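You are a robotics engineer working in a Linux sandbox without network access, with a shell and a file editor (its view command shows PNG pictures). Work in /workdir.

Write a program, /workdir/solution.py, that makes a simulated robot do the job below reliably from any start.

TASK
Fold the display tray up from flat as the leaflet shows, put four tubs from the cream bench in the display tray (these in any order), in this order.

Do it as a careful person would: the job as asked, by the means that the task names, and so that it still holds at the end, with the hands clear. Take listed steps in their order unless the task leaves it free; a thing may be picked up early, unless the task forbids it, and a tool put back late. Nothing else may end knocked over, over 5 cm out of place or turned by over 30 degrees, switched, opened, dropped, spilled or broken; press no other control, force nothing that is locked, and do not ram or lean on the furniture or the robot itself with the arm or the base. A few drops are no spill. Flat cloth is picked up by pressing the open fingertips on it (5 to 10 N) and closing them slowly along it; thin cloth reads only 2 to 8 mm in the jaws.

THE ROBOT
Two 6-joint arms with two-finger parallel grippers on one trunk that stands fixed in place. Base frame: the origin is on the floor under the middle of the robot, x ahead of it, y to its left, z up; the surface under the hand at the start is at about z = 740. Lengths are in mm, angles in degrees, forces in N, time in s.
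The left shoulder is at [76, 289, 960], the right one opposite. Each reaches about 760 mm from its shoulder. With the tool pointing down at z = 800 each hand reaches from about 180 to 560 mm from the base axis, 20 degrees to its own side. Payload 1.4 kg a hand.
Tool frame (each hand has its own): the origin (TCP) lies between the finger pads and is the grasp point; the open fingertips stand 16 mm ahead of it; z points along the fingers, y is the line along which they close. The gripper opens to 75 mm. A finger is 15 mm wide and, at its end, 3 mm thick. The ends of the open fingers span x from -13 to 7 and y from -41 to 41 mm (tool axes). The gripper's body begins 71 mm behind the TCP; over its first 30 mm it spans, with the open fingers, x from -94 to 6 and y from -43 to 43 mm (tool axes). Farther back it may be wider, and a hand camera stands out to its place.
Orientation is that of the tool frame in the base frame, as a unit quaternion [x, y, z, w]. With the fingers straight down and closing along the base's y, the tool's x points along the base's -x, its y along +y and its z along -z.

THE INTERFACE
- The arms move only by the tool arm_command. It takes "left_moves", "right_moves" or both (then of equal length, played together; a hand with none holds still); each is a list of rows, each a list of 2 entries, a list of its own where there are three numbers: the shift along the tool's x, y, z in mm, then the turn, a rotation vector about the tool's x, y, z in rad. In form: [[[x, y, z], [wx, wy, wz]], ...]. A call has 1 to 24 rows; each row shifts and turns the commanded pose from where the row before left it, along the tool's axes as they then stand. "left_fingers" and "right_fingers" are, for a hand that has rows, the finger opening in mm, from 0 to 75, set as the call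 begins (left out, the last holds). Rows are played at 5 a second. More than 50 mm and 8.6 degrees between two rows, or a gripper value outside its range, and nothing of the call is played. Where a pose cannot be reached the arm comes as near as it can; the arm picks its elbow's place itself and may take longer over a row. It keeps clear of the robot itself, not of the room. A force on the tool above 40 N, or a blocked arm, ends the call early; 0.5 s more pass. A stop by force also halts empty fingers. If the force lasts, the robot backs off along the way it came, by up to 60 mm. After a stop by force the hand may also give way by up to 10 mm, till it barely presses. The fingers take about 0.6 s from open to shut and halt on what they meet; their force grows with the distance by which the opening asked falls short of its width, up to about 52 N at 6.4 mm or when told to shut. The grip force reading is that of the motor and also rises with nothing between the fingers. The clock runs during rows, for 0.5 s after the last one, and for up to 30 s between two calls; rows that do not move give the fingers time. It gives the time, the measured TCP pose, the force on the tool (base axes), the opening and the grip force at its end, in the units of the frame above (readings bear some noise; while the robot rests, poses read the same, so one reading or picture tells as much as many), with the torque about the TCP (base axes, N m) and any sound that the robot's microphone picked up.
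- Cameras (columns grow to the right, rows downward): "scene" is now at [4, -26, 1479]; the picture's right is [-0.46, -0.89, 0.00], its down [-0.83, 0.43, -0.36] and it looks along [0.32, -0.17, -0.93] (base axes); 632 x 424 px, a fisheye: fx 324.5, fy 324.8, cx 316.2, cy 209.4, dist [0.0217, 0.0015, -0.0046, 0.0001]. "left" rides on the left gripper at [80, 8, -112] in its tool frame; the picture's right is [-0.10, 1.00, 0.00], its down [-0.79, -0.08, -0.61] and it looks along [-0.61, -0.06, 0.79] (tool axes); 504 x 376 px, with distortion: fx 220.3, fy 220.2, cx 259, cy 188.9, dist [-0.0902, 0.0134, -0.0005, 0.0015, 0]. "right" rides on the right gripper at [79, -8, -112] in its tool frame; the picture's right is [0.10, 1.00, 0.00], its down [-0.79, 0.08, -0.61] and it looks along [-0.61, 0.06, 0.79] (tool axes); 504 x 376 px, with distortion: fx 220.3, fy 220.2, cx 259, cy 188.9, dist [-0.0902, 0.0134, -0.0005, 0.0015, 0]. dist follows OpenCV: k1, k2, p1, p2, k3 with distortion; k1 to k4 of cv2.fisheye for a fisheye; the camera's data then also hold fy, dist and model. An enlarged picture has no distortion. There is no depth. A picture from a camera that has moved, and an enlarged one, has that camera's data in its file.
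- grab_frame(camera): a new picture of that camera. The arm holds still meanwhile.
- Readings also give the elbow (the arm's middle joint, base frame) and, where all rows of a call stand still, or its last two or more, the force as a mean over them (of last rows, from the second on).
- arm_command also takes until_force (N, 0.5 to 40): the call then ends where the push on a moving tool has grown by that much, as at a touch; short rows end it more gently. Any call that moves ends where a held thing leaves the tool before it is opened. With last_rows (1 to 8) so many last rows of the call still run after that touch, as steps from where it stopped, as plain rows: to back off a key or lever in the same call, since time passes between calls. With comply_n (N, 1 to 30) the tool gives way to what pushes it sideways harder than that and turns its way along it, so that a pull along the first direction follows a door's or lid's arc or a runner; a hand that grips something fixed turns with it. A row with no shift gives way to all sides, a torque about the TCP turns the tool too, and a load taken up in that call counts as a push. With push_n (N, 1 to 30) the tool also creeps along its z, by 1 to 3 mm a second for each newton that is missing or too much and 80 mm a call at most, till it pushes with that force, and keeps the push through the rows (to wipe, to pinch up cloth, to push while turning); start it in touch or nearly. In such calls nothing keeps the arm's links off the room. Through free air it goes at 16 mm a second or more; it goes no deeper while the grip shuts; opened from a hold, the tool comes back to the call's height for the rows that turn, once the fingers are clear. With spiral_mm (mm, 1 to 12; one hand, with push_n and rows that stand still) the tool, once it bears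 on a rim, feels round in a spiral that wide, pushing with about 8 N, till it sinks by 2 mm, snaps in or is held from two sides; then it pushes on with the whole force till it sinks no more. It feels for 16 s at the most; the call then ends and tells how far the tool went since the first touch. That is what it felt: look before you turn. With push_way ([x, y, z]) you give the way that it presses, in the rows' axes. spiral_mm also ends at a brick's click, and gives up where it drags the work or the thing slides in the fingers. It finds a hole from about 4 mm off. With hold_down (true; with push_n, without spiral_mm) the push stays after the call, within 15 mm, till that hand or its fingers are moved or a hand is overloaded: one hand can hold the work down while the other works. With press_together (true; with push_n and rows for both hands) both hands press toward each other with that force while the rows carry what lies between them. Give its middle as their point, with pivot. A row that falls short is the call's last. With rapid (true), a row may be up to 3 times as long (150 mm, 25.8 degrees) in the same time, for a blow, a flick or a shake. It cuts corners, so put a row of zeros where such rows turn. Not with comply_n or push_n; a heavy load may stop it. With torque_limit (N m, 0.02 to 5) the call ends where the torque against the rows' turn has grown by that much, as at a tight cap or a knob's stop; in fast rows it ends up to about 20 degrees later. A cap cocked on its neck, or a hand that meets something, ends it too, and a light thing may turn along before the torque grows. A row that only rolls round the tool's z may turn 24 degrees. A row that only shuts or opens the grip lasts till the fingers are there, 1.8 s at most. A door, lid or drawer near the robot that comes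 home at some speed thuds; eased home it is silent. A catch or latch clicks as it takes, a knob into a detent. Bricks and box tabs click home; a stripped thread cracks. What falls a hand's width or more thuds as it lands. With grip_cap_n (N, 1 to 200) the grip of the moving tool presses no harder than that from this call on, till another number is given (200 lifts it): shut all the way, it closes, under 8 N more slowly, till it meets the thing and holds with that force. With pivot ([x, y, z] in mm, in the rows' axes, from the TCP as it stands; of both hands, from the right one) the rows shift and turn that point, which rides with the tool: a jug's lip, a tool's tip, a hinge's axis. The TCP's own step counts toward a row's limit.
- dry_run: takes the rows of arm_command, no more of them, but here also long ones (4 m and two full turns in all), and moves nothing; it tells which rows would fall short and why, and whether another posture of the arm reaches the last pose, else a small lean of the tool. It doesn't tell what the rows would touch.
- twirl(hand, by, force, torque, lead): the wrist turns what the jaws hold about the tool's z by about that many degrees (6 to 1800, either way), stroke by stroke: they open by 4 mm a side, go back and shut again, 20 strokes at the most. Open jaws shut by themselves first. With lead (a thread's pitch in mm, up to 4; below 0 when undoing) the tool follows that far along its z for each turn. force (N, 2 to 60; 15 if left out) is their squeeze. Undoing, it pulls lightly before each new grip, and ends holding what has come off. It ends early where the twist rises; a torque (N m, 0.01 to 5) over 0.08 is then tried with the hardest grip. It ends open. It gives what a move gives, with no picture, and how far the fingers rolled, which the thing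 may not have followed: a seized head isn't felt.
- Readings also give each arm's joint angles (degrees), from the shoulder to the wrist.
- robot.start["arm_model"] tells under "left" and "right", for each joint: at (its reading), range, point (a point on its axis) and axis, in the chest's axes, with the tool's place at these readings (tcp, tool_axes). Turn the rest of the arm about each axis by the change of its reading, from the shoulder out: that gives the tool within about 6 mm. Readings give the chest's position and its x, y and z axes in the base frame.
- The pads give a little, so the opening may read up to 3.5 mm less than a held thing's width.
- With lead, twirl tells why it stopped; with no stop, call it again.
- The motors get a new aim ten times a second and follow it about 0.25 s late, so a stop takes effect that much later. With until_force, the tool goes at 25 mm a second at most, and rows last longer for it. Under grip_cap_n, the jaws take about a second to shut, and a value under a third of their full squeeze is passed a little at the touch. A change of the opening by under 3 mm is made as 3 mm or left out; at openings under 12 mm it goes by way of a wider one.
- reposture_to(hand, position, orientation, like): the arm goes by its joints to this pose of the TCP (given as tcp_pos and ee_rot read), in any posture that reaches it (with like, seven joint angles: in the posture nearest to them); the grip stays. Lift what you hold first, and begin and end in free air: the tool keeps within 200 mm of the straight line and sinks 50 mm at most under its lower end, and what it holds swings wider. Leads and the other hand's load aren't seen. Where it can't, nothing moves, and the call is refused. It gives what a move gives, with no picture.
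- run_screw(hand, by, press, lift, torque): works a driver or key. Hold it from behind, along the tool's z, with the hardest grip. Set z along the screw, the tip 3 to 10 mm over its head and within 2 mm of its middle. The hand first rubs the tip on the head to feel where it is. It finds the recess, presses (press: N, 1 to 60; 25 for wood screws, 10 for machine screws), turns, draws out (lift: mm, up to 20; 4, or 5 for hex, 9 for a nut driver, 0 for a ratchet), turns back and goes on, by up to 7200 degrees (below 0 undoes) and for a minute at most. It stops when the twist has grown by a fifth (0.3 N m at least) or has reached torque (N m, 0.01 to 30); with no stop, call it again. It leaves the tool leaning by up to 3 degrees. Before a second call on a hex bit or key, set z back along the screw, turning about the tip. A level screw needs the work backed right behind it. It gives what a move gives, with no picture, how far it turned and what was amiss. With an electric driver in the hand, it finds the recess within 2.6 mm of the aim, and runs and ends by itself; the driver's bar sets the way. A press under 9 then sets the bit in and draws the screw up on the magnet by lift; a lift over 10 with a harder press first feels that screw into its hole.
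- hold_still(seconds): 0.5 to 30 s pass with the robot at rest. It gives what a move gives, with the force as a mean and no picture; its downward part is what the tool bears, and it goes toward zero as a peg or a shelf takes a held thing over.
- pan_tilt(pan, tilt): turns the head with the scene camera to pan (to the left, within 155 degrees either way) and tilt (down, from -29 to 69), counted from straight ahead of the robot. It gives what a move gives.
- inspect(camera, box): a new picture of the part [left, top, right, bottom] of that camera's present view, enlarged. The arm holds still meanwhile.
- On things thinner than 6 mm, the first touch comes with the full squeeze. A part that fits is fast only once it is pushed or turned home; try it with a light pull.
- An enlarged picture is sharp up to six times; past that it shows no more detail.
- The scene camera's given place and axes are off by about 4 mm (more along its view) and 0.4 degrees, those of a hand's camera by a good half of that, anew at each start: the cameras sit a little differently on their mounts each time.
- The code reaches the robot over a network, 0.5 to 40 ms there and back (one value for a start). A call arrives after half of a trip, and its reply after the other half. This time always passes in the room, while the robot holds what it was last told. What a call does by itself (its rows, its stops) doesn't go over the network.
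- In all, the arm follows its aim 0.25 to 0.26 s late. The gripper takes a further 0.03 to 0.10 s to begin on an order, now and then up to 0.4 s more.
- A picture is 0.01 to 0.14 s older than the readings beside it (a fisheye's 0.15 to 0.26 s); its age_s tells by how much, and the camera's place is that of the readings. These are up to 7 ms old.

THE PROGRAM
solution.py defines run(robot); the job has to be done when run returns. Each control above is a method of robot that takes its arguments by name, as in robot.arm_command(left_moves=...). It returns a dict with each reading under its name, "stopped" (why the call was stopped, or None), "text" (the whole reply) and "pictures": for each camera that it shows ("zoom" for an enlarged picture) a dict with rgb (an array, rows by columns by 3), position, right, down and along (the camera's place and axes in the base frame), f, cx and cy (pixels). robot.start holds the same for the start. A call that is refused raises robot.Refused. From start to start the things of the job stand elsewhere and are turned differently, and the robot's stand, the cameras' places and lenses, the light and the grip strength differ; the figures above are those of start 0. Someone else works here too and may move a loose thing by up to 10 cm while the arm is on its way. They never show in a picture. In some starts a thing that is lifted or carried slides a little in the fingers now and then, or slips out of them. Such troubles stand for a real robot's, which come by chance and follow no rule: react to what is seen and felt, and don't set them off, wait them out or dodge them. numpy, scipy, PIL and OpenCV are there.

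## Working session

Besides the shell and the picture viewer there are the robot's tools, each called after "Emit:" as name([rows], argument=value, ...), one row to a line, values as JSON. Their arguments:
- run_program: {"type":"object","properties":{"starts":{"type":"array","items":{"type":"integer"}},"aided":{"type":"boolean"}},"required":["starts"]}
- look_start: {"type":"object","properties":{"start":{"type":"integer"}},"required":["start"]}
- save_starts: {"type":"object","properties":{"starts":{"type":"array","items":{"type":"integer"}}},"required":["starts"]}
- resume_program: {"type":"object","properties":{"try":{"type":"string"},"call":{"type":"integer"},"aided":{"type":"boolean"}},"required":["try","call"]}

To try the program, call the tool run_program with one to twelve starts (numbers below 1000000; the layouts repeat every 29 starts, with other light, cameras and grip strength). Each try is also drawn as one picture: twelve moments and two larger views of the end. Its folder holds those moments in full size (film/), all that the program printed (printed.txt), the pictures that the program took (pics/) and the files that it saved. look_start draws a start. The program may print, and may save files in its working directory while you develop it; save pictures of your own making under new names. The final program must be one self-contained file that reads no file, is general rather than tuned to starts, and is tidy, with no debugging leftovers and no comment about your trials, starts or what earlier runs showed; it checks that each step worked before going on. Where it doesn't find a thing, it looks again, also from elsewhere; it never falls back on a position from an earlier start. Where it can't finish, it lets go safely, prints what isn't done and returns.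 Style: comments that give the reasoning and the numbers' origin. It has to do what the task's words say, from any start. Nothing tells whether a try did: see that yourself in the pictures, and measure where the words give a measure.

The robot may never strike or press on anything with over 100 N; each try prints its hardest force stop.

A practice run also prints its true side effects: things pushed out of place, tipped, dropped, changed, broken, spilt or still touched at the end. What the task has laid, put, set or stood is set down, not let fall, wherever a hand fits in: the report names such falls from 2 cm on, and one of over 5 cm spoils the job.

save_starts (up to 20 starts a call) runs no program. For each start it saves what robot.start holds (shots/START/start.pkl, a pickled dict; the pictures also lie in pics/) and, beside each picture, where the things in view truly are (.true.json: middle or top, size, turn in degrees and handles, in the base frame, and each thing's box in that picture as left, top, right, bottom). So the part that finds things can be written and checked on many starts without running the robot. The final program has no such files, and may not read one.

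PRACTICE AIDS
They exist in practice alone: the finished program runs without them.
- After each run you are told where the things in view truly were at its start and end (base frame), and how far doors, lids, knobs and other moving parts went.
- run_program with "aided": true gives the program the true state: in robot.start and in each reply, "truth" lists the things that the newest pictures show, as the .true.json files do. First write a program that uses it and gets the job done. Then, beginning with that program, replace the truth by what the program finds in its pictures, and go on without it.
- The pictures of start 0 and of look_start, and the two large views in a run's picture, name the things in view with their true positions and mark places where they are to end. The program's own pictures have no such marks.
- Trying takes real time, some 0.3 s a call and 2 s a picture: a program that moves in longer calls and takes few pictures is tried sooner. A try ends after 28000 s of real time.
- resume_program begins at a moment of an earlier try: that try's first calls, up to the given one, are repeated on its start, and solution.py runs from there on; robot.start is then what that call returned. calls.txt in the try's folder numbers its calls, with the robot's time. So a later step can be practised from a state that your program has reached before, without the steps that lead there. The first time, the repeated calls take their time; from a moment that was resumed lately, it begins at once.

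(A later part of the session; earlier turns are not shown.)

View /workdir/m.png

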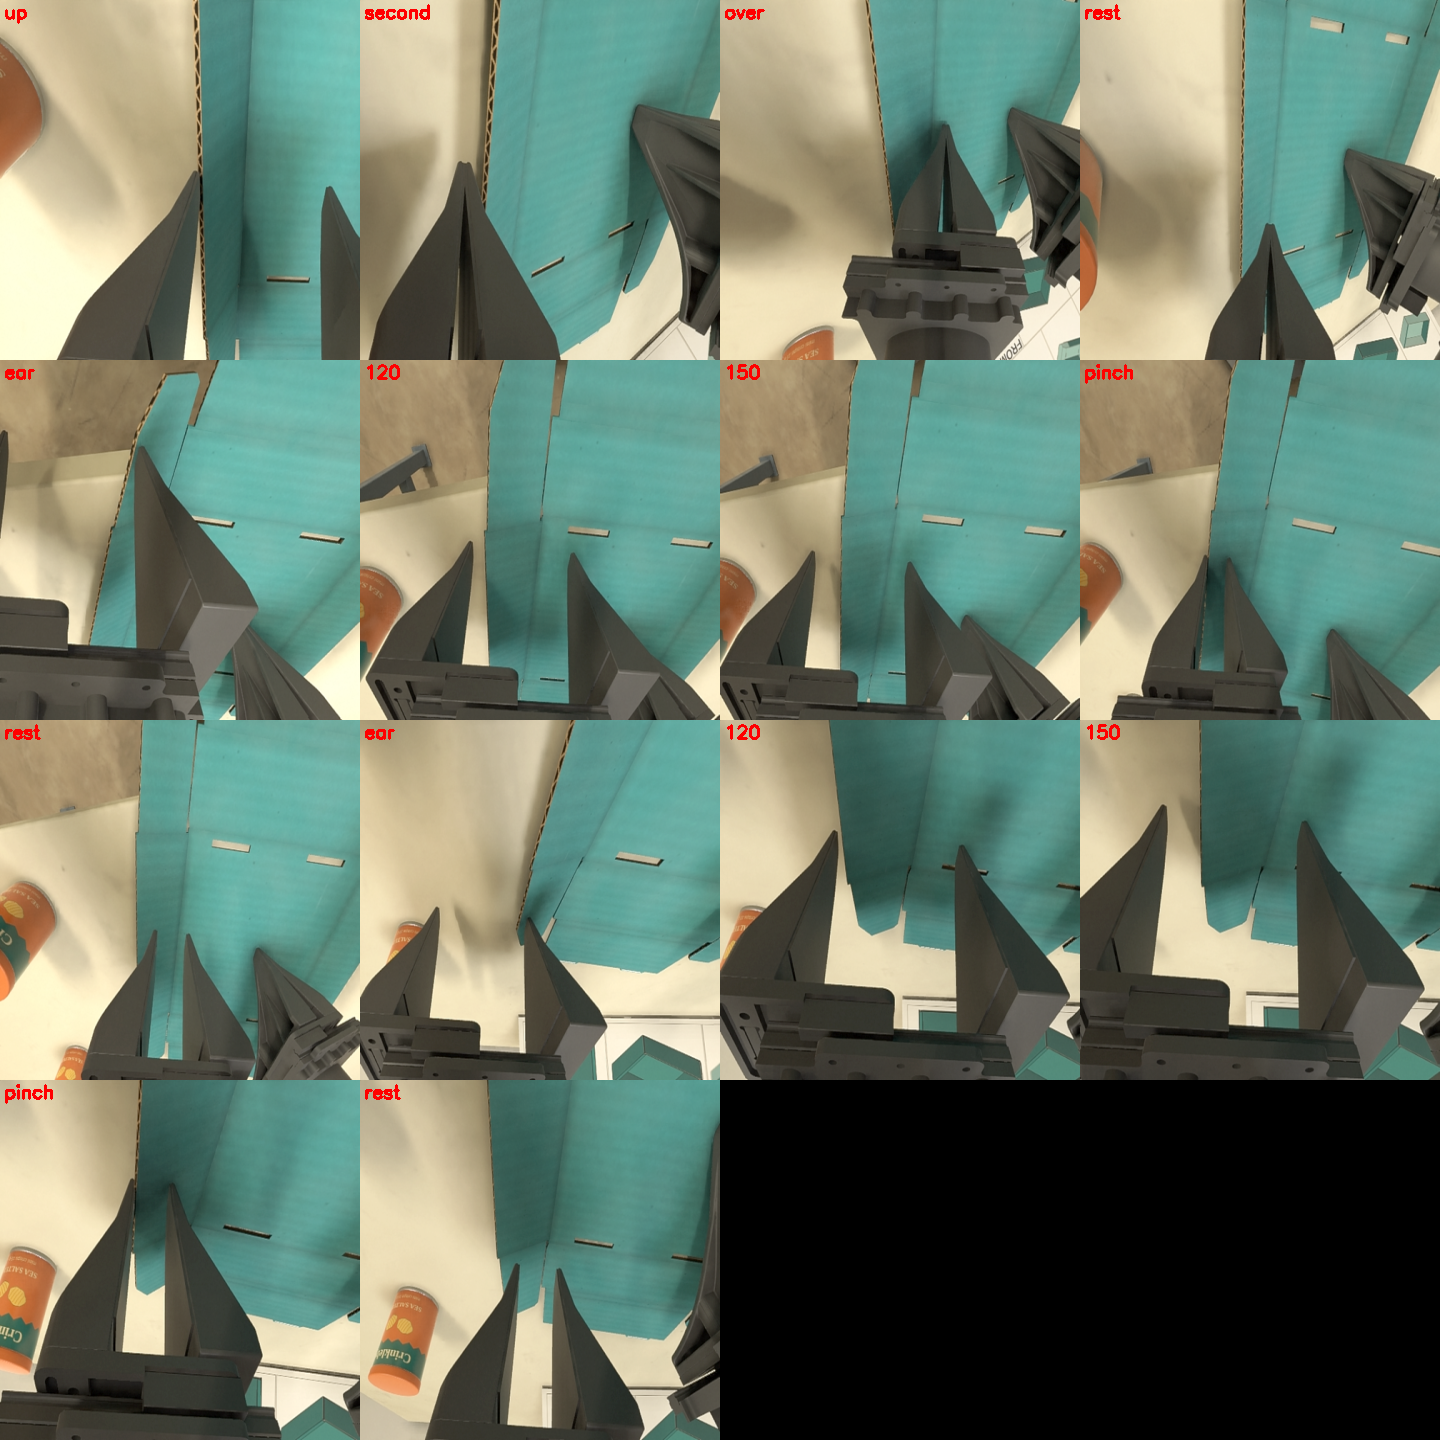

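```bash
cd /workdir && ls && wc -l dev/*.py && cat mk.py last.sh
```

```text
cal24.pkl
cal27.pkl
calfit.pkl
dev
dryD.pkl
geo.py
last.sh
m.png
m2.png
mk.py
mk.sh
pics
runs
shots
solution.py
start0
summ.py
t.py
   17 dev/cam.py
  160 dev/core.py
   21 dev/e1.py
    5 dev/e10.py
   18 dev/e2.py
   21 dev/e3.py
   18 dev/e4.py
   22 dev/e5.py
   23 dev/e6.py
   19 dev/e7.py
   18 dev/e8.py
   23 dev/e9.py
  130 dev/est.py
   43 dev/flat.py
   55 dev/kin.py
    9 dev/lib0.py
   93 dev/lib1.py
   57 dev/steps.py
  752 total
# python3 mk.py EXP [RUN STATE] : builds solution.py, with a saved state for resume_program
import sys,base64,zlib,re,os
s=''.join(open(f'dev/{f}.py').read() for f in('lib0','cam','kin','est','core','steps') if os.path.exists(f'dev/{f}.py'))
if len(sys.argv)>2:
    n=int(re.search(r'SAVE %s call (\d+)'%sys.argv[3],open(f'runs/{sys.argv[2]}/log.txt').read())[1]);print('resume at call',n)
    s+='BLOB=%r\nNCALL=%d\n'%(base64.b64encode(zlib.compress(open(f'runs/{sys.argv[2]}/{sys.argv[3]}.state','rb').read())),n)
open('solution.py','w').write(s+open(f'dev/{sys.argv[1]}.py').read())
d=$(ls -d runs/* | tail -1); echo $d; cut -c1-${1:-190} $d/log.txt; cp $d/mont.png m.png 2>/dev/null
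```

```bash
cd /workdir && cat dev/lib0.py dev/cam.py dev/kin.py dev/est.py
```

```text
import cv2, numpy as np, pickle, time
from scipy.spatial.transform import Rotation as Rot
np.set_printoptions(precision=1,suppress=True,linewidth=160)
def rv(v): return Rot.from_rotvec(np.asarray(v,float)).as_matrix()
def Rz(d): return rv([0,0,np.radians(d)])
def Ry(d): return rv([0,np.radians(d),0])
def Rx(d): return rv([np.radians(d),0,0])
DOWN=np.diag([-1.,1,-1])
def logR(R): return Rot.from_matrix(R).as_rotvec()
def project(pic,P):
    """Base-frame points to pixels, for the pinhole, radial and fisheye cameras."""
    d=np.asarray(P,float)-pic['position']
    z=np.maximum(d@pic['along'],1e-3);x=d@pic['right']/z;y=d@pic['down']/z
    m=pic.get('model');r2=x*x+y*y
    if m=='fisheye':
        k=pic['dist'];r=np.sqrt(r2)+1e-12;t=np.arctan(r);t2=t*t
        s=t*(1+t2*(k[0]+t2*(k[1]+t2*(k[2]+t2*k[3]))))/r;x,y=x*s,y*s
    elif m=='radial':
        k1,k2,p1,p2,k3=pic['dist'];s=1+r2*(k1+r2*(k2+r2*k3))
        x,y=x*s+2*p1*x*y+p2*(r2+2*x*x),y*s+p1*(r2+2*y*y)+2*p2*x*y
    return np.stack([x*pic['f']+pic['cx'],y*pic.get('fy',pic['f'])+pic['cy']],-1)
def topview(pic,z,x0,x1,y0,y1,s):
    X,Y=np.meshgrid(np.arange(x1,x0,-s),np.arange(y1,y0,-s),indexing='ij')
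    uv=project(pic,np.stack([X,Y,0*X+z],-1)).astype('f4')
    return cv2.remap(pic['rgb'],uv[...,0],uv[...,1],cv2.INTER_LINEAR)
def unit(v): v=np.asarray(v,float);return v/np.linalg.norm(v)
class Kin:
    """Six-joint chain from robot.start['arm_model'] (the third listed joint is fixed)."""
    IDX=[0,1,3,4,5,6]
    def __init__(s,m,chest):
        s.q0=np.radians(np.array(m['at'])[s.IDX]); s.lim=np.radians(np.array(m['range'])[s.IDX])
        s.pt=np.array(m['point'],float)[s.IDX]+chest
        s.ax=np.array(m['axis'],float)[s.IDX]; s.ax/=np.linalg.norm(s.ax,axis=1)[:,None]
        s.p0=np.array(m['tcp'],float)+chest
        U,_,V=np.linalg.svd(np.array(m['tool_axes'],float).T); s.R0=U@V
    def chain(s,q):
        R=np.eye(3);t=np.zeros(3);pts=[];axs=[]
        for a,p,d in zip(s.ax,s.pt,q-s.q0):
            pw=R@p+t; pts.append(pw); axs.append(R@a)
            R=R@cv2.Rodrigues(a*d)[0]; t=pw-R@p
        return R@s.p0+t,R@s.R0,np.array(pts),np.array(axs)
    def fk(s,q): return s.chain(q)[:2]
    def jac(s,q):
        p,R,pts,axs=s.chain(q)
        return p,R,np.vstack([np.cross(axs,p-pts).T,axs.T])
    def ik(s,p,R,q=None):
        q=(s.q0 if q is None else q).copy();W=np.array([1,1,1,200,200,200.])
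        for i in range(60):
            pc,Rc,J=s.jac(q); e=np.r_[p-pc,cv2.Rodrigues(R@Rc.T)[0].ravel()]*W
            if np.abs(e).max()<.02: break
            J=J*W[:,None]; d=np.linalg.solve(J.T@J+25*np.eye(6),J.T@e)
            q=q+d*min(1,.4/np.abs(d).max())
        return q,np.abs(e).max()
    def margin(s,q): return np.degrees(np.minimum(q-s.lim[:,0],s.lim[:,1]-q))
    def prep(s):
        s.b=s.pt[0,:2]; n=s.ax[1]
        A=np.c_[s.ax[4],-s.ax[5]]; t=np.linalg.lstsq(A,s.pt[5]-s.pt[4],rcond=None)[0]
        W=s.pt[4]+t[0]*s.ax[4]; s.w=s.R0.T@(W-s.p0)
        u=np.cross(n,[0,0,1.]); s.az0=np.arctan2(u[1],u[0])
        f=lambda P: complex((P[:2]-s.b)@u[:2],P[2])
        s.P2=f(s.pt[1]); s.l1=f(s.pt[2])-s.P2; s.l2=f(s.pt[3])-f(s.pt[2]); s.l3=f(W)-f(s.pt[3])
        s.z0=complex(s.R0[:,2]@u,s.R0[2,2]); return s
    def solve(s,p,R):
        """Closed-form elbow-up joint angles, or None beyond the reach."""
        W=p+R@s.w; d=W[:2]-s.b; az=np.arctan2(d[1],d[0]); u=np.array([np.cos(az),np.sin(az),0])
        wrap=lambda a:(a+np.pi)%(2*np.pi)-np.pi
        turn=complex(R[:,2]@u,R[2,2])/s.z0; turn/=abs(turn)
        P4=complex(np.hypot(*d),W[2])-s.l3*turn-s.P2
        a,b,c=abs(s.l1),abs(s.l2),abs(P4)
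        if c>=a+b-1e-6 or c<20: return None
        l1=a*np.exp(1j*(np.angle(P4)+np.arccos((a*a+c*c-b*b)/(2*a*c))))
        t1,t2,t3=-np.angle(l1/s.l1),-np.angle((P4-l1)/s.l2),-np.angle(turn)
        M=Rz(np.degrees(az-s.az0))@cv2.Rodrigues(s.ax[1]*t3)[0]
        def about(k,v,w): return np.arctan2(k@np.cross(v,w),v@w-(k@v)*(k@w))
        E=M.T@R; d5=about(s.ax[4],s.R0[:,2],E[:,2])
        d6=about(s.ax[5],s.R0[:,0],cv2.Rodrigues(-s.ax[4]*d5)[0]@E[:,0])
        q=s.q0+[wrap(az-s.az0)*s.ax[0,2],t1,t2-t1,t3-t2,d5,d6]
        mid=s.lim.mean(1); return mid+wrap(q-mid)
    def slack(s,p,R):
        q=s.solve(p,R)
        return -99 if q is None else s.margin(q).min()
from scipy.ndimage import map_coordinates
TH=3.0
def _panels():
    out={'base':(None,None,None,[(-88.3,-81.5),(88.3,-81.5),(88.3,81.5),(-88.3,81.5)])}
    for w,sy in(('N',-1),('F',1)):
        out[w]=('base',(0,81.5*sy,TH/2),(sy,0,0),[(x,y*sy) for x,y in[(-85.3,81.5),(85.3,81.5),(85.3,129.5),(-85.3,129.5)]])
        for e,sx in(('L',-1),('R',1)):
            out[w+e]=(w,(85*sx,0,TH/2),(0,-sx,0),[(x*sx,y*sy) for x,y in[(85,84),(158,84),(162.2,88),(162.2,112),(137,124.2),(85,127.6)]])
    for e,sx in(('L',-1),('R',1)):
        for n,par,x0,x1,y0,y1 in((e,'base',88.3,136.3,82.8,82.8),(e+'t',e,136.3,143.1,78.6,78.6),(e+'i',e+'t',143.1,189,78.6,76.1)):
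            out[n]=(par,(x0*sx,0,TH/2),(0,-sx,0),[(x0*sx,-y0),(x1*sx,-y1),(x1*sx,y1),(x0*sx,y0)])
    return out
PANELS=_panels();HINGES=[n for n in PANELS if n!='base']
def panel_frames(ang):
    F={'base':(np.eye(3),np.zeros(3))}
    for n,a in zip(HINGES,ang):
        par,piv,ax,_=PANELS[n];R,t=F[par];M=cv2.Rodrigues(np.array(ax,float)*a)[0]
        F[n]=(R@M,R@(piv-M@piv)+t)
    return F
def _samples(step=5):
    S={}
    for n,(_,_,_,poly) in PANELS.items():
        P=[];T=[];poly=np.array(poly,float)
        for a,b in zip(poly,np.roll(poly,-1,0)):
            L=np.linalg.norm(b-a);k=int(L/step)
            for u in (np.arange(k)+.5)/max(k,1):
                p=a+(b-a)*u
                if abs(p[0])>188 and 24<abs(p[1])<62: continue
                P.append([*p,0]);T.append([*(b-a)/L,0])
        S[n]=(np.array(P),np.array(T))
    return S
SAMPLES=_samples()
def tray_points(t):
    "edge samples (lower face, upper face, tangent) in the base frame for the tray state t = x, y, yaw, angles"
    Q=Rz(np.degrees(t[2]));c=np.array([t[0],t[1],740.]);lo=[];hi=[];tn=[]
    for n,(R,o) in panel_frames(t[3:]).items():
        P,T=SAMPLES[n];R=Q@R;p=P@R.T+Q@o+c;lo.append(p);hi.append(p+R[:,2]*TH);tn.append(T@R.T)
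    return lo,hi,tn
def tealness(rgb):
    f=cv2.GaussianBlur(rgb.astype('f4'),(0,0),.7)
    return ((f[...,1]+f[...,2])/2-f[...,0])/(f.sum(-1)+30)
def moved(pic,x):
    o=dict(pic);R=cv2.Rodrigues(np.array(x[3:],float))[0];o['position']=pic['position']+x[:3]
    for k in('right','down','along'):o[k]=R@pic[k]
    return o
def in_view(pic,P):
    d=P-pic['position'];return d@pic['along']>.5*np.linalg.norm(d,axis=1)
def tray_mask(pic,lo,hi):
    mask=np.zeros(pic['rgb'].shape[:2],'u1')
    for a,b in zip(lo,hi):
        P=np.vstack([a,b]);P=P[in_view(pic,P)]
        if len(P)>2: cv2.fillConvexPoly(mask,cv2.convexHull(np.round(project(pic,P)*8).astype('i4')),1,shift=3)
    return mask
def silhouette(pic,t):
    lo,hi,tn=tray_points(t);mask=tray_mask(pic,lo,hi);lo,hi,tn=map(np.vstack,(lo,hi,tn))
    a,b=project(pic,lo),project(pic,hi);d=project(pic,lo+tn)-a;L=np.linalg.norm(d,axis=1);n=np.c_[d[:,1],-d[:,0]]/(L[:,None]+1e-9)
    good=in_view(pic,lo)&(L>.25*pic['f']/np.linalg.norm(lo-pic['position'],axis=1));I=[];U=[];N=[];UV=[]
    for s in(1,-1):
        up=((b-a)*n).sum(1)*s>0;uv=np.where(up[:,None],b,a);ok=good.copy()
        for k in(2,5):
            q=uv+s*k*n;ok&=map_coordinates(mask,[q[:,1],q[:,0]],order=0,cval=1)==0
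        I.append(np.flatnonzero(ok));U.append(up[ok]);N.append(s*n[ok]);UV.append(uv[ok])
    return np.concatenate(I),np.concatenate(U),np.vstack(UV),np.vstack(N)
def find_edges(red,teal,uv,n,rad):
    s=np.arange(-rad-4,rad+4.01,.5);S=uv[:,None]+s[None,:,None]*n[:,None]
    r,tl=(map_coordinates(im,[S[...,1],S[...,0]],order=1,cval=np.nan) for im in(red,teal))
    d=np.nan_to_num(r[:,10:-6]-r[:,6:-10]);ok=(tl[:,:-16]>.07)&(tl[:,16:]<.04)&(r[:,16:]>r[:,:-16]+25)
    sc=np.where(ok,d,0)*(1-.5*np.abs(s[8:-8])/rad);j=sc.argmax(1).clip(1,d.shape[1]-2);i=np.arange(len(j))
    a,b,c=d[i,j-1],d[i,j],d[i,j+1];off=s[8:-8][j]+.5*np.clip(.5*(a-c)/np.minimum(a-2*b+c,-1e-6),-1,1)
    return uv+n*off[:,None],sc[i,j]>10
def gravity(k,q):
    p,R,pts,axs=k.chain(q)
    M=[(1.4,(pts[1]+pts[2])/2,1),(1.0,(pts[2]+pts[3])/2,2),(.45,(pts[3]+pts[4])/2,3),(.4,p+R@[-44,0,-160],4),(.7,p+R@[-35,0,-95],5)]
    return np.array([sum(m*np.cross(c-pts[j],[0,0,-9.81e-3])@axs[j] for m,c,l in M if l>=j) for j in range(6)])
def shift_to(d):
    "maps a small motion (shift, turn) of one point of a body to that of the point d away"
    T=np.eye(6);T[:3,3:]=np.cross(d,np.eye(3)).T*-1;return T
class Est:
    ARM={'left':slice(0,24),'right':slice(24,48)};SCENE=slice(48,54);TRAY=slice(54,69);SLIP=slice(69,75)
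    def __init__(s,K):
        r=np.radians;s.K=K
        arm=np.r_[r([1,2,2,2.5,1,2.5]),r([.01,.15,.15,.5,.5,.3]),[2,2,2],r([.4,.4,.4]),[1.5,1.5,3],r([.25]*3)]
        s.x=np.zeros(75);s.P=np.diag(np.r_[arm,arm,[3,3,5],r([.4]*3),[50,50,.3],[1e-4]*12,np.ones(6)]**2)
    def arm_map(s,h,p,R):
        k=s.K[h];q=k.solve(p,R)
        if q is None:q=k.ik(p,R)[0]
        J=k.jac(q)[2];A=np.zeros((6,75));A[:,s.ARM[h]][:,:18]=np.c_[J,J*gravity(k,q),shift_to(p-k.pt[0])];return A
    def true(s,h,p,R):
        e=s.arm_map(h,p,R)@s.x;return p+e[:3],rv(e[3:])@R
    def aim(s,h,p,R):
        a,B=p,R
        for _ in range(2):
            e=s.arm_map(h,a,B)@s.x;a,B=p-e[:3],rv(-e[3:])@R
        return a,B
    def cam_map(s,pic,h=None,pose=None):
        if h is None:
            A=np.zeros((6,75));A[:,s.SCENE]=np.eye(6)
        else:
            p,R=pose;A=s.arm_map(h,p,R);A[:,s.SLIP]=np.eye(6);A=shift_to(pic['position']-p)@A
            C=np.c_[pic['right'],pic['down'],pic['along']] if 0 else R@MOUNT[h]
            A[:,s.ARM[h]][:,18:]=np.kron(np.eye(2),C)
        return A
    def reset(s,idx,sd,val=None):
        idx=np.arange(75)[idx];s.P[idx,:]=0;s.P[:,idx]=0;s.P[idx,idx]=np.square(sd)
        if val is not None:s.x[idx]=val
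    def update(s,pic,h=None,pose=None,rads=(24,24,12,6,3,3),slip=1):
        A=s.cam_map(pic,h,pose);s.reset(s.SLIP,np.r_[[.6]*3,np.radians([.25]*3)]*slip,0)
        M=np.vstack([A,np.eye(75)[s.TRAY]]);z0=M@s.x;C=M@s.P@M.T;Ci=np.linalg.inv(C);z=z0.copy()
        red=cv2.GaussianBlur(pic['rgb'][...,0].astype('f4'),(0,0),.6);teal=tealness(pic['rgb'])
        free=np.flatnonzero(np.sqrt(np.diag(C))>2e-4);px=pic['f']/220 if h else pic['f']/900
        for rad in rads:
            cam=moved(pic,z[:6]);I,U,uv,n=silhouette(cam,z[6:])
            if len(I)<10:return None
            e,ok=find_edges(red,teal,uv,n,max(rad*px,3));total=len(I);I,U,e,n=I[ok],U[ok],e[ok],n[ok]
            if len(I)<10:return None
            def pts(t):
                lo,hi,_=tray_points(t);return np.where(U[:,None],np.vstack(hi)[I],np.vstack(lo)[I])
            res=lambda z,P:((project(moved(pic,z[:6]),P)-e)*n).sum(1)
            P=pts(z[6:]);r=res(z,P);J=np.zeros((len(r),21))
            for j in free:
                d=np.zeros(21);d[j]=1e-4;J[:,j]=(res(z+d,P if j<6 else pts((z+d)[6:]))-r)/1e-4
            sc=max(rad/6,.6)*px;dz=np.zeros(21)
            for _ in range(5):
                w=1/(1+((r+J@dz)/sc)**2)/sc**2/3;H=(J.T*w)@J
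                dz=-np.linalg.solve(H+Ci,(J.T*w)@r+Ci@(z-z0))
            z=z+dz;r=r+J@dz
        G=s.P@M.T@Ci;s.x=s.x+G@(z-z0);s.P=s.P-G@(C-np.linalg.inv(H+Ci))@G.T;s.P=(s.P+s.P.T)/2
        s.dbg=(e,r/px,moved(pic,z[:6]))
        return int((abs(r)<px).sum()),total
MOUNT={h:np.c_[unit([-.1*g,.995,0]),unit([-.786,-.08*g,-.613]),unit([-.61,-.063*g,.79])] for h,g in(('left',1),('right',-1))}
```

```bash
cd /workdir && cat dev/core.py dev/steps.py dev/e10.py
```

```text
HANDS=('left','right');SIDE={'left':1,'right':-1}
def toolR(z,y):
    z=unit(z);y=np.asarray(y,float);y=unit(y-z*(y@z));return np.c_[np.cross(y,z),y,z]
def angle(A,B): return np.degrees(np.linalg.norm(logR(A.T@B)))
STIFF=np.array([250,300,220,22,15,10.])
TIP=np.array([6.,1.2,16.])
def find_tips(pic,guess):
    "the two fingertips (dark on a lighter ground) near their expected pixels"
    g=cv2.GaussianBlur(pic['rgb'][...,1].astype('f4'),(0,0),.8);k=pic['f']/150;out=[]
    for u,v in guess:
        x0,y0=max(int(u-9*k),0),max(int(v-9*k),0);roi=g[y0:int(v+14*k),x0:int(u+9*k)]
        bg=np.percentile(roi[:int(3*k)],20);fg=np.percentile(roi[-int(4*k):],15)
        if bg<fg+35:return None
        n,lab,st,_=cv2.connectedComponentsWithStats((roi<(bg+fg)/2).astype('u1'))
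        j=1+st[1:,4].argmax();ys,xs=np.nonzero(lab==j);top=ys.min()
        if top<2:return None
        band=ys<top+1.5*k;out.append([x0+xs[band].mean(),y0+top-.5])
    return np.array(out)
class Bot:
    def __init__(s,robot,model=None):
        s.r=robot;s.last=robot.start;m=model or robot.start['arm_model'];s.model=m
        s.K={h:Kin(m[h],np.array([0,0,960.])).prep() for h in HANDS};s.E=Est(s.K)
        s.cmd={h:s.meas(h) for h in HANDS};s.ims=[]
    def meas(s,h): return np.array(s.last[h+'_tcp_pos'],float),Rot.from_quat(s.last[h+'_ee_rot']).as_matrix()
    def force(s,h): return np.array(s.last[h+'_ft_force'],float)
    def width(s,h): return s.last[h+'_gripper_width']
    def rows(s,paths,**kw):
        "plays commanded poses, one a row"
        rows={}
        for h,L in paths.items():
            c,Rc=s.cmd[h];rows[h]=[]
            for p,R in L:
                rows[h].append([(Rc.T@(p-c)).tolist(),logR(Rc.T@R).tolist()]);c,Rc=np.array(p,float),R
            s.cmd[h]=(c,Rc)
        n=max(map(len,rows.values()))
        for h in rows: rows[h]+=[[[0,0,0],[0,0,0]]]*(n-len(rows[h]))
        for i in range(0,n,24):
            s.last=s.r.arm_command(**{h+'_moves':rows[h][i:i+24] for h in rows},**kw)
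            if s.last['stopped'] or 'out of reach' in s.last['text']:
                log('!!',s.last['stopped'],[l for l in s.last['text'].split('\n') if 'reach' in l])
                for h in rows:s.cmd[h]=s.meas(h)
                return False
        return True
    def line(s,h,poses,step=30,rstep=7):
        out=[];c,Rc=s.cmd[h]
        for p,R in poses:
            n=max(1,int(np.ceil(max(np.linalg.norm(p-c)/step,angle(Rc,R)/rstep))));w=logR(Rc.T@R)
            out+=[(c+(p-c)*i/n,Rc@rv(w*i/n)) for i in range(1,n+1)];c,Rc=p,R
        return out
    def order(s,h,p,R,F=None,at=(0,0,16)):
        "the command that brings the hand to the true pose p, R while it pushes with F at the tool point at"
        p,R=s.E.aim(h,p,R);k=s.K[h];q=k.solve(p,R)
        if F is None or q is None:return p,R
        J=k.jac(q)[2];F=np.array(F,float)
        return k.fk(q+J.T@np.r_[F,np.cross(R@at,F)]/1000/STIFF)
    def go(s,step=30,rstep=7,hold=0,**kw):
        "straight moves through true poses; a hand takes one pose or a list"
        paths={}
        for h in HANDS:
            L=kw.pop(h,None)
            if L is None:continue
            L=[s.order(h,*t) for t in (L if isinstance(L,list) else [L])]
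            for t in L:
                if s.K[h].slack(*t)<0: log('SLACK',h,s.K[h].slack(*t),s.K[h].solve(*t))
            paths[h]=s.line(h,L,step,rstep);paths[h]+=paths[h][-1:]*hold
        return s.rows(paths,**kw)
    def stay(s,h,n=1,**kw): return s.rows({h:[s.cmd[h]]*n},**kw)
    def swing(s,**kw):
        "joint-space moves to true poses"
        paths={}
        for h in HANDS:
            t=kw.pop(h,None)
            if t is None:continue
            t=s.E.aim(h,np.array(t[0],float),t[1]);k=s.K[h];q0=k.solve(*s.cmd[h]);q1=k.solve(*t)
            assert q1 is not None,(h,'far');assert k.margin(q1).min()>0,(h,np.degrees(q1))
            P=[k.fk(q0+(q1-q0)*u) for u in np.linspace(0,1,11)]
            n=max(1,*[int(np.ceil(10*max(np.linalg.norm(a[0]-b[0])/42,angle(a[1],b[1])/7.5))) for a,b in zip(P,P[1:])])
            paths[h]=[k.fk(q0+(q1-q0)*i/n) for i in range(1,n)]+[t]
        return s.rows(paths,**kw)
    def frame(s):
        t=s.E.x[Est.TRAY];s.c=np.array([t[0],t[1],740.]);s.Q=Rz(np.degrees(t[2]))
    def T(s,*v): return s.c+s.Q@np.array(v,float)
    def tip(s,P,R,y=0,x=0):
        R=s.Q@R;return s.T(*P)-R@[x,y,16],R
    def where(s,h,y=0,x=0):
        p,R=s.E.true(h,*s.meas(h));return s.Q.T@(p+R@[x,y,16]-s.c)
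    def look(s,h,**kw):
        r=s.r.grab_frame(camera=h);pic=r['pictures'][h];res=s.E.update(pic,h,s.meas(h),**kw);s.frame()
        log('look',h,res,s.c[:2],round(np.degrees(s.E.x[56]),1),np.degrees(s.E.x[57:69]).round().astype(int) if s.E.x[57:69].any() else '');return res
    def hand_cam(s,h):
        p,R=s.meas(h);C=R@MOUNT[h]
        return dict(position=p+R@[79.5,8*SIDE[h],-112],right=C[:,0],down=C[:,1],along=C[:,2],f=220.3,cx=259,cy=188.9)
    def zoom(s,c,P,half):
        pic=s.scene if c=='scene' else s.hand_cam(c)
        W,H=(632,424) if c=='scene' else (504,376)
        u,v=project(pic,P);h=np.clip(half*pic['f']/np.linalg.norm(P-pic['position']),20,H/2-1)
        u=np.clip(u,h,W-h);v=np.clip(v,h,H-h)
        s.seen=s.r.inspect(camera=c,box=[int(u-h),int(v-h),int(u+h),int(v+h)]);return s.seen['pictures']['zoom']
    def see_tips(s,h):
        p,R=s.meas(h);w=s.width(h)/2;pic=s.zoom(h,p+R@[6,0,16],54);E=s.E
        P=np.array([p+R@(TIP*[1,g,1]+[0,g*w,0]) for g in(1,-1)]);idx=np.arange(75)[E.ARM[h]][18:];C=np.kron(np.eye(2),R@MOUNT[h])
        f=lambda m:project(moved(pic,C@m),P).ravel()
        m=E.x[idx];uv=find_tips(pic,f(m).reshape(2,2))
        if uv is None:log('no tips');return False
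        J=np.zeros((4,75));J[:,idx]=np.array([(f(m+d)-f(m))/1e-4 for d in np.eye(6)*1e-4]).T
        G=E.P@J.T@np.linalg.inv(J@E.P@J.T+np.eye(4)*(.12*pic['f']/150)**2);E.x=E.x+G@(uv.ravel()-f(m));E.P=E.P-G@J@E.P
        log('tips',h,uv.ravel()-f(m),uv.ravel()-f(E.x[idx]),E.x[idx[:3]]);s.frame();return True
    def find_flat(s):
        s.scene=s.r.grab_frame(camera='scene')['pictures']['scene']
        top=topview(s.scene,742,100,900,-550,550,2);m=(tealness(top)>.1).astype('u1')
        n,lab,st,_=cv2.connectedComponentsWithStats(cv2.morphologyEx(m,cv2.MORPH_CLOSE,np.ones((3,3))));j=1+st[1:,4].argmax()
        P=np.array([900,550])-2.*np.argwhere(lab==j);c=P.mean(0);v=np.linalg.eigh(np.cov(P.T))[1][:,1];v=v*-np.sign(v[1])
        s.E.reset(slice(54,57),[15,15,.1],[*c,np.arctan2(v[1],v[0])]);s.frame()
        res=s.E.update(s.zoom('scene',s.c,235),rads=(16,12,6,3,3));s.frame();log('flat',len(P)*4,res,s.c,np.degrees(s.E.x[56]))
    def calibrate(s):
        s.last=s.r.pan_tilt(pan=0,tilt=60)
        s.park={h:(np.array([230,430*SIDE[h],980.]),DOWN) for h in HANDS}
        s.swing(**s.park,left_fingers=75,right_fingers=75);s.find_flat()
        for h in HANDS:
            g=SIDE[h]
            for i,(dx,dy,z,yaw,tx,ty) in enumerate([(-70,60,150,0,0,0),(-30,90,110,-70,-20,0),(-100,60,100,-50,0,-25),(0,30,110,45,-20,-10)]):
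                P=s.c+[dx,dy*g,z];R=Rx(tx*g)@Ry(ty)@Rz(yaw*g)@DOWN
                while s.K[h].slack(P,R)<4:P=P+10*unit([*(np.array([250,200*g])-P[:2]),0])
                s.swing(**{h:(P,R)});s.stay(h)
                if i==0:s.see_tips(h)
                s.look(h)
            s.swing(**{h:(P+[-40,200*g,90],DOWN)})
    # development aids
    def show(s,h,tag='',y=0):
        p,R=s.meas(h);c,Rc=s.cmd[h]
        extra=[l for l in s.last['text'].split('\n') if not l.startswith(('t:','left_','right_','chest','head','left joints','right joints'))]
        log(tag,h[0],'tip',s.where(h,y),'err',s.Q.T@(p-c),'F',s.Q.T@s.force(h),'w',s.width(h),s.last['stopped'] or '',extra or '')
    def snap(s,tag,P,cams=('scene',),half=90):
        tr={}
        for c in cams:
            pic=s.zoom(c,P,half if c!='scene' else max(half,130));tr.update({t['name']:t for t in s.seen.get('truth',[])})
            im=cv2.resize(pic['rgb'],(360,360),interpolation=cv2.INTER_AREA)[...,::-1]
            im=((im/255.)**.8*255).astype('u1').copy();cv2.putText(im,tag,(4,18),0,.6,(0,0,255),2);s.ims.append(im)
        I=s.ims+[s.ims[0]*0]*(-len(s.ims)%4)
        cv2.imwrite('mont.png',np.vstack([np.hstack(I[i:i+4]) for i in range(0,len(I),4)]))
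        t=tr.get('display tray')
        log('SNAP',tag,t and (t['centre'],t['yaw'],t['tilt']),{k[13:]:t['now'] for k,t in tr.items() if abs(t.get('now',0))>.6})
        return tr
    def save(s,name):
        pickle.dump({k:v for k,v in s.__dict__.items() if k not in('r','K','E','ims','seen','last')}|{'_x':s.E.x,'_P':s.E.P},open(name+'.state','wb'));log('SAVE',name,'call',s.r.n)
class Count:
    def __init__(s,r,n=0):s.r=r;s.start=r.start;s.n=n;s.Refused=r.Refused
    def __getattr__(s,k):
        f=getattr(s.r,k)
        def g(**kw):s.n+=1;return f(**kw)
        return g
def restore(robot,blob,n):
    import base64,zlib
    d=pickle.loads(zlib.decompress(base64.b64decode(blob)));b=Bot.__new__(Bot);b.r=Count(robot,n);b.ims=[]
    b.K={h:Kin(d['model'][h],np.array([0,0,960.])).prep() for h in HANDS};b.E=Est(b.K);b.E.x=d.pop('_x');b.E.P=d.pop('_P');b.__dict__.update(d)
    b.last=robot.start
    if 'left_tcp_pos' not in b.last:b.last=b.r.hold_still(seconds=.5)
    return b
LOG=open('log.txt','w')
def log(*a): print(*a,file=LOG,flush=True)
class Side:
    "the tray seen from one of its four sides: U points outward through that side, V along it away from the robot, Z up"
    def __init__(s,b,h):
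        s.b=b;s.h=h;s.o=HANDS[h=='left'];s.g=SIDE[h]
        s.k=max(([1,0,0],[-1,0,0],[0,1,0],[0,-1,0]),key=lambda a:(b.Q@a)[1]*s.g)
    @property
    def M(s):
        u=s.b.Q@s.k;return np.c_[u,np.cross(u,[0,0,1])*s.g,[0,0,1]]
    def P(s,*v): return s.b.c+s.M@v
    def R(s,lean,back=0,yaw=0):
        "fingers closing along U, camera toward the robot; the hand leans outward by lean and toward the robot by back"
        A=Rz(yaw)@Ry(lean)@Rx(back);return toolR(s.M@-A[:,2],s.M@A[:,0]*s.g)
    def pose(s,P,R,off=0,F=None,x=0):
        "off: the tool point lies this far outward of the middle between the fingertips"
        at=np.array([x,off*s.g,16.]);return (s.P(*P)-R@at,R)+(() if F is None else (s.M@F,at))
    def where(s,h,off=0,x=0):
        p,R=s.b.E.true(h,*s.b.meas(h));return s.M.T@(p+R@[x,off*s.g,16]-s.b.c)
    def show(s,h,tag,off=0):
        b=s.b;p,R=b.meas(h);z=s.M.T@b.E.true(h,p,R)[1][:,2]
        log(tag,h[0],'tip',s.where(h,off),'lean',np.degrees(np.arcsin([-z[0],z[1]])),'err',s.M.T@(p-b.cmd[h][0]),'F',s.M.T@b.force(h),'w',b.width(h),b.last[h+'_grip_force'],b.last.get('sound') or '')
def cs(a): return np.array([np.cos(np.radians(a)),0,np.sin(np.radians(a))])
def holder(S,push=0): return S.pose([-10,0,4],S.R(-25),0,[push,0,-22])
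def hold(S):
    b=S.b;R=S.R(-25)
    b.swing(**{S.o:S.pose([-10,0,90],R),S.h:S.pose([150,0,110],S.R(5)),S.o+'_fingers':0})
    b.go(**{S.o:S.pose([-10,0,12],R)})
    b.go(**{S.o:[S.pose([-10,0,4],R,0,[0,0,-3]),holder(S)]},step=6);S.show(S.o,'hold')
def unhold(S):
    b=S.b;R=S.R(-25)
    b.go(**{S.o:S.pose([-10,0,8],R)},step=8);b.go(**{S.o:S.pose([-20,0,100],R)})
def lift(S,hinge,length,fn,ft,to):
    b,h=S.b,S.h;w=60;R=S.R(5);W=lambda P,F=None:S.pose(P,R,w/2,F);edge=hinge+length
    b.go(**{h:[W([edge+5,0,70]),W([edge+5,0,12])],h+'_fingers':w})
    b.go(**{h:W([edge+3,0,1],[0,0,-5])},step=5);S.show(h,'down',w/2);z0=S.where(h,w/2)[2]
    b.go(**{h:W([edge-1.5,0,z0],[-max(fn,10),0,-7]),S.o:holder(S,fn/2)},step=5);S.show(h,'push',w/2);U0=S.where(h,w/2)[0]
    b.go(**{h:[W([U0-length,0,z0]+length*cs(a),-fn*cs(a)+min(a/12,1)*ft*cs(a+90)) for a in range(0,to+1,5)]},step=8);S.show(h,'up',w/2)
    ok=b.last[h+'_grip_force'];b.snap('up',S.P(hinge+20,0,30),(h,),70)
    b.go(**{h:W([U0-length,0,z0]+(length+18)*cs(to-10)),S.o:holder(S)},step=12)
    return z0
def wall(S,peak=165):
    b,h=S.b,S.h;z0=lift(S,81.5,48,13,6,65);R=S.R(30);V=S.P(90,0,25)
    b.go(**{h:[S.pose([140,0,60],S.R(20)),S.pose([136,0,10],R)],h+'_fingers':0});b.snap('second',V,(h,),70);b.save('second'+h)
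    at=lambda a,f:S.pose([81.5,0,z0+.5]+36*cs(a)+3.5*cs(a-90),R,0,f*cs(a+90))
    b.go(**{h:[at(a,5.5) for a in np.linspace(25,peak,15)]},step=8);S.show(h,'over');b.snap('over',V,(h,),90)
    b.go(**{h:[at(a,0) for a in np.linspace(peak,75,8)]+[S.pose([110,0,80],R)]},step=12);b.snap('rest',V,(h,),110)
def ear(S,v,gap=15):
    "v: +1 for the far ear, -1 for the near one"
    b,h=S.b,S.h;R=S.R(0,20 if v>0 else 0);z=24;r=50 if v>0 else 36;V=S.P(70,85*v,25)
    def at(a,w,z=z,d=5):
        c,s_=np.cos(np.radians(a)),np.sin(np.radians(a))
        return S.pose([81.5-r*s_+d*c,v*(85+r*c+d*s_),z],R,-w/2)
    b.go(**{h:[at(0,75,80,16),at(0,75,z,16)],h+'_fingers':75});b.snap('ear',V,(h,),90)
    b.go(**{h:[at(a,75) for a in range(0,121,10)]},step=12);S.show(h,'120',-37.5);b.snap('120',V,(h,),90)
    def pinch(w): return S.pose([83,v*(85-r*.95),z],R,w/2)
    b.go(**{h:[at(135,75),at(150,75)]},step=12);b.snap('150',V,(h,),90)
    b.go(**{h:S.pose([83-gap/2,v*(85-r*.95),z],R),h+'_fingers':gap},step=8);S.show(h,'pinch',gap/2);b.snap('pinch',V,(h,),90)
    b.go(**{h:S.pose([83-gap/2,v*(85-r*.95),80],R),h+'_fingers':gap+6},step=15);b.snap('rest',V,(h,),110)
def run(robot):
    b=restore(robot,BLOB,NCALL)
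    S=Side(b,'right');hold(S);b.E.reset(slice(54,57),[3,3,.02]);b.look(S.h)
    wall(S);b.save('wall1')
    ear(S,-1);ear(S,1)
```

```bash
cd /workdir && ls runs | tail -5; ls runs/019_start3/pics | head -30; cat shots/3/*scene*.true.json | head -c 3500; ls shots/3; python3 -c "
import cv2
im=cv2.imread('runs/019_start3/pics/003_scene.png');cv2.imwrite('m.png',cv2.resize(im,None,fx=2,fy=2,interpolation=cv2.INTER_CUBIC))"
```

```text
018_start8
019_start3
020_start3
021_start3
022_start3
000_left.json
000_left.png
000_right.json
000_right.png
000_scene.json
000_scene.png
003_scene.json
003_scene.png
004_zoom.json
004_zoom.png
007_zoom.json
007_zoom.png
008_left.json
008_left.png
012_left.json
012_left.png
015_left.json
015_left.png
019_left.json
019_left.png
024_zoom.json
024_zoom.png
025_right.json
025_right.png
028_right.json
028_right.png
032_right.json
032_right.png
035_right.json
035_right.png
pics
start.pklcat: 'shots/3/*scene*.true.json': No such file or directory
```

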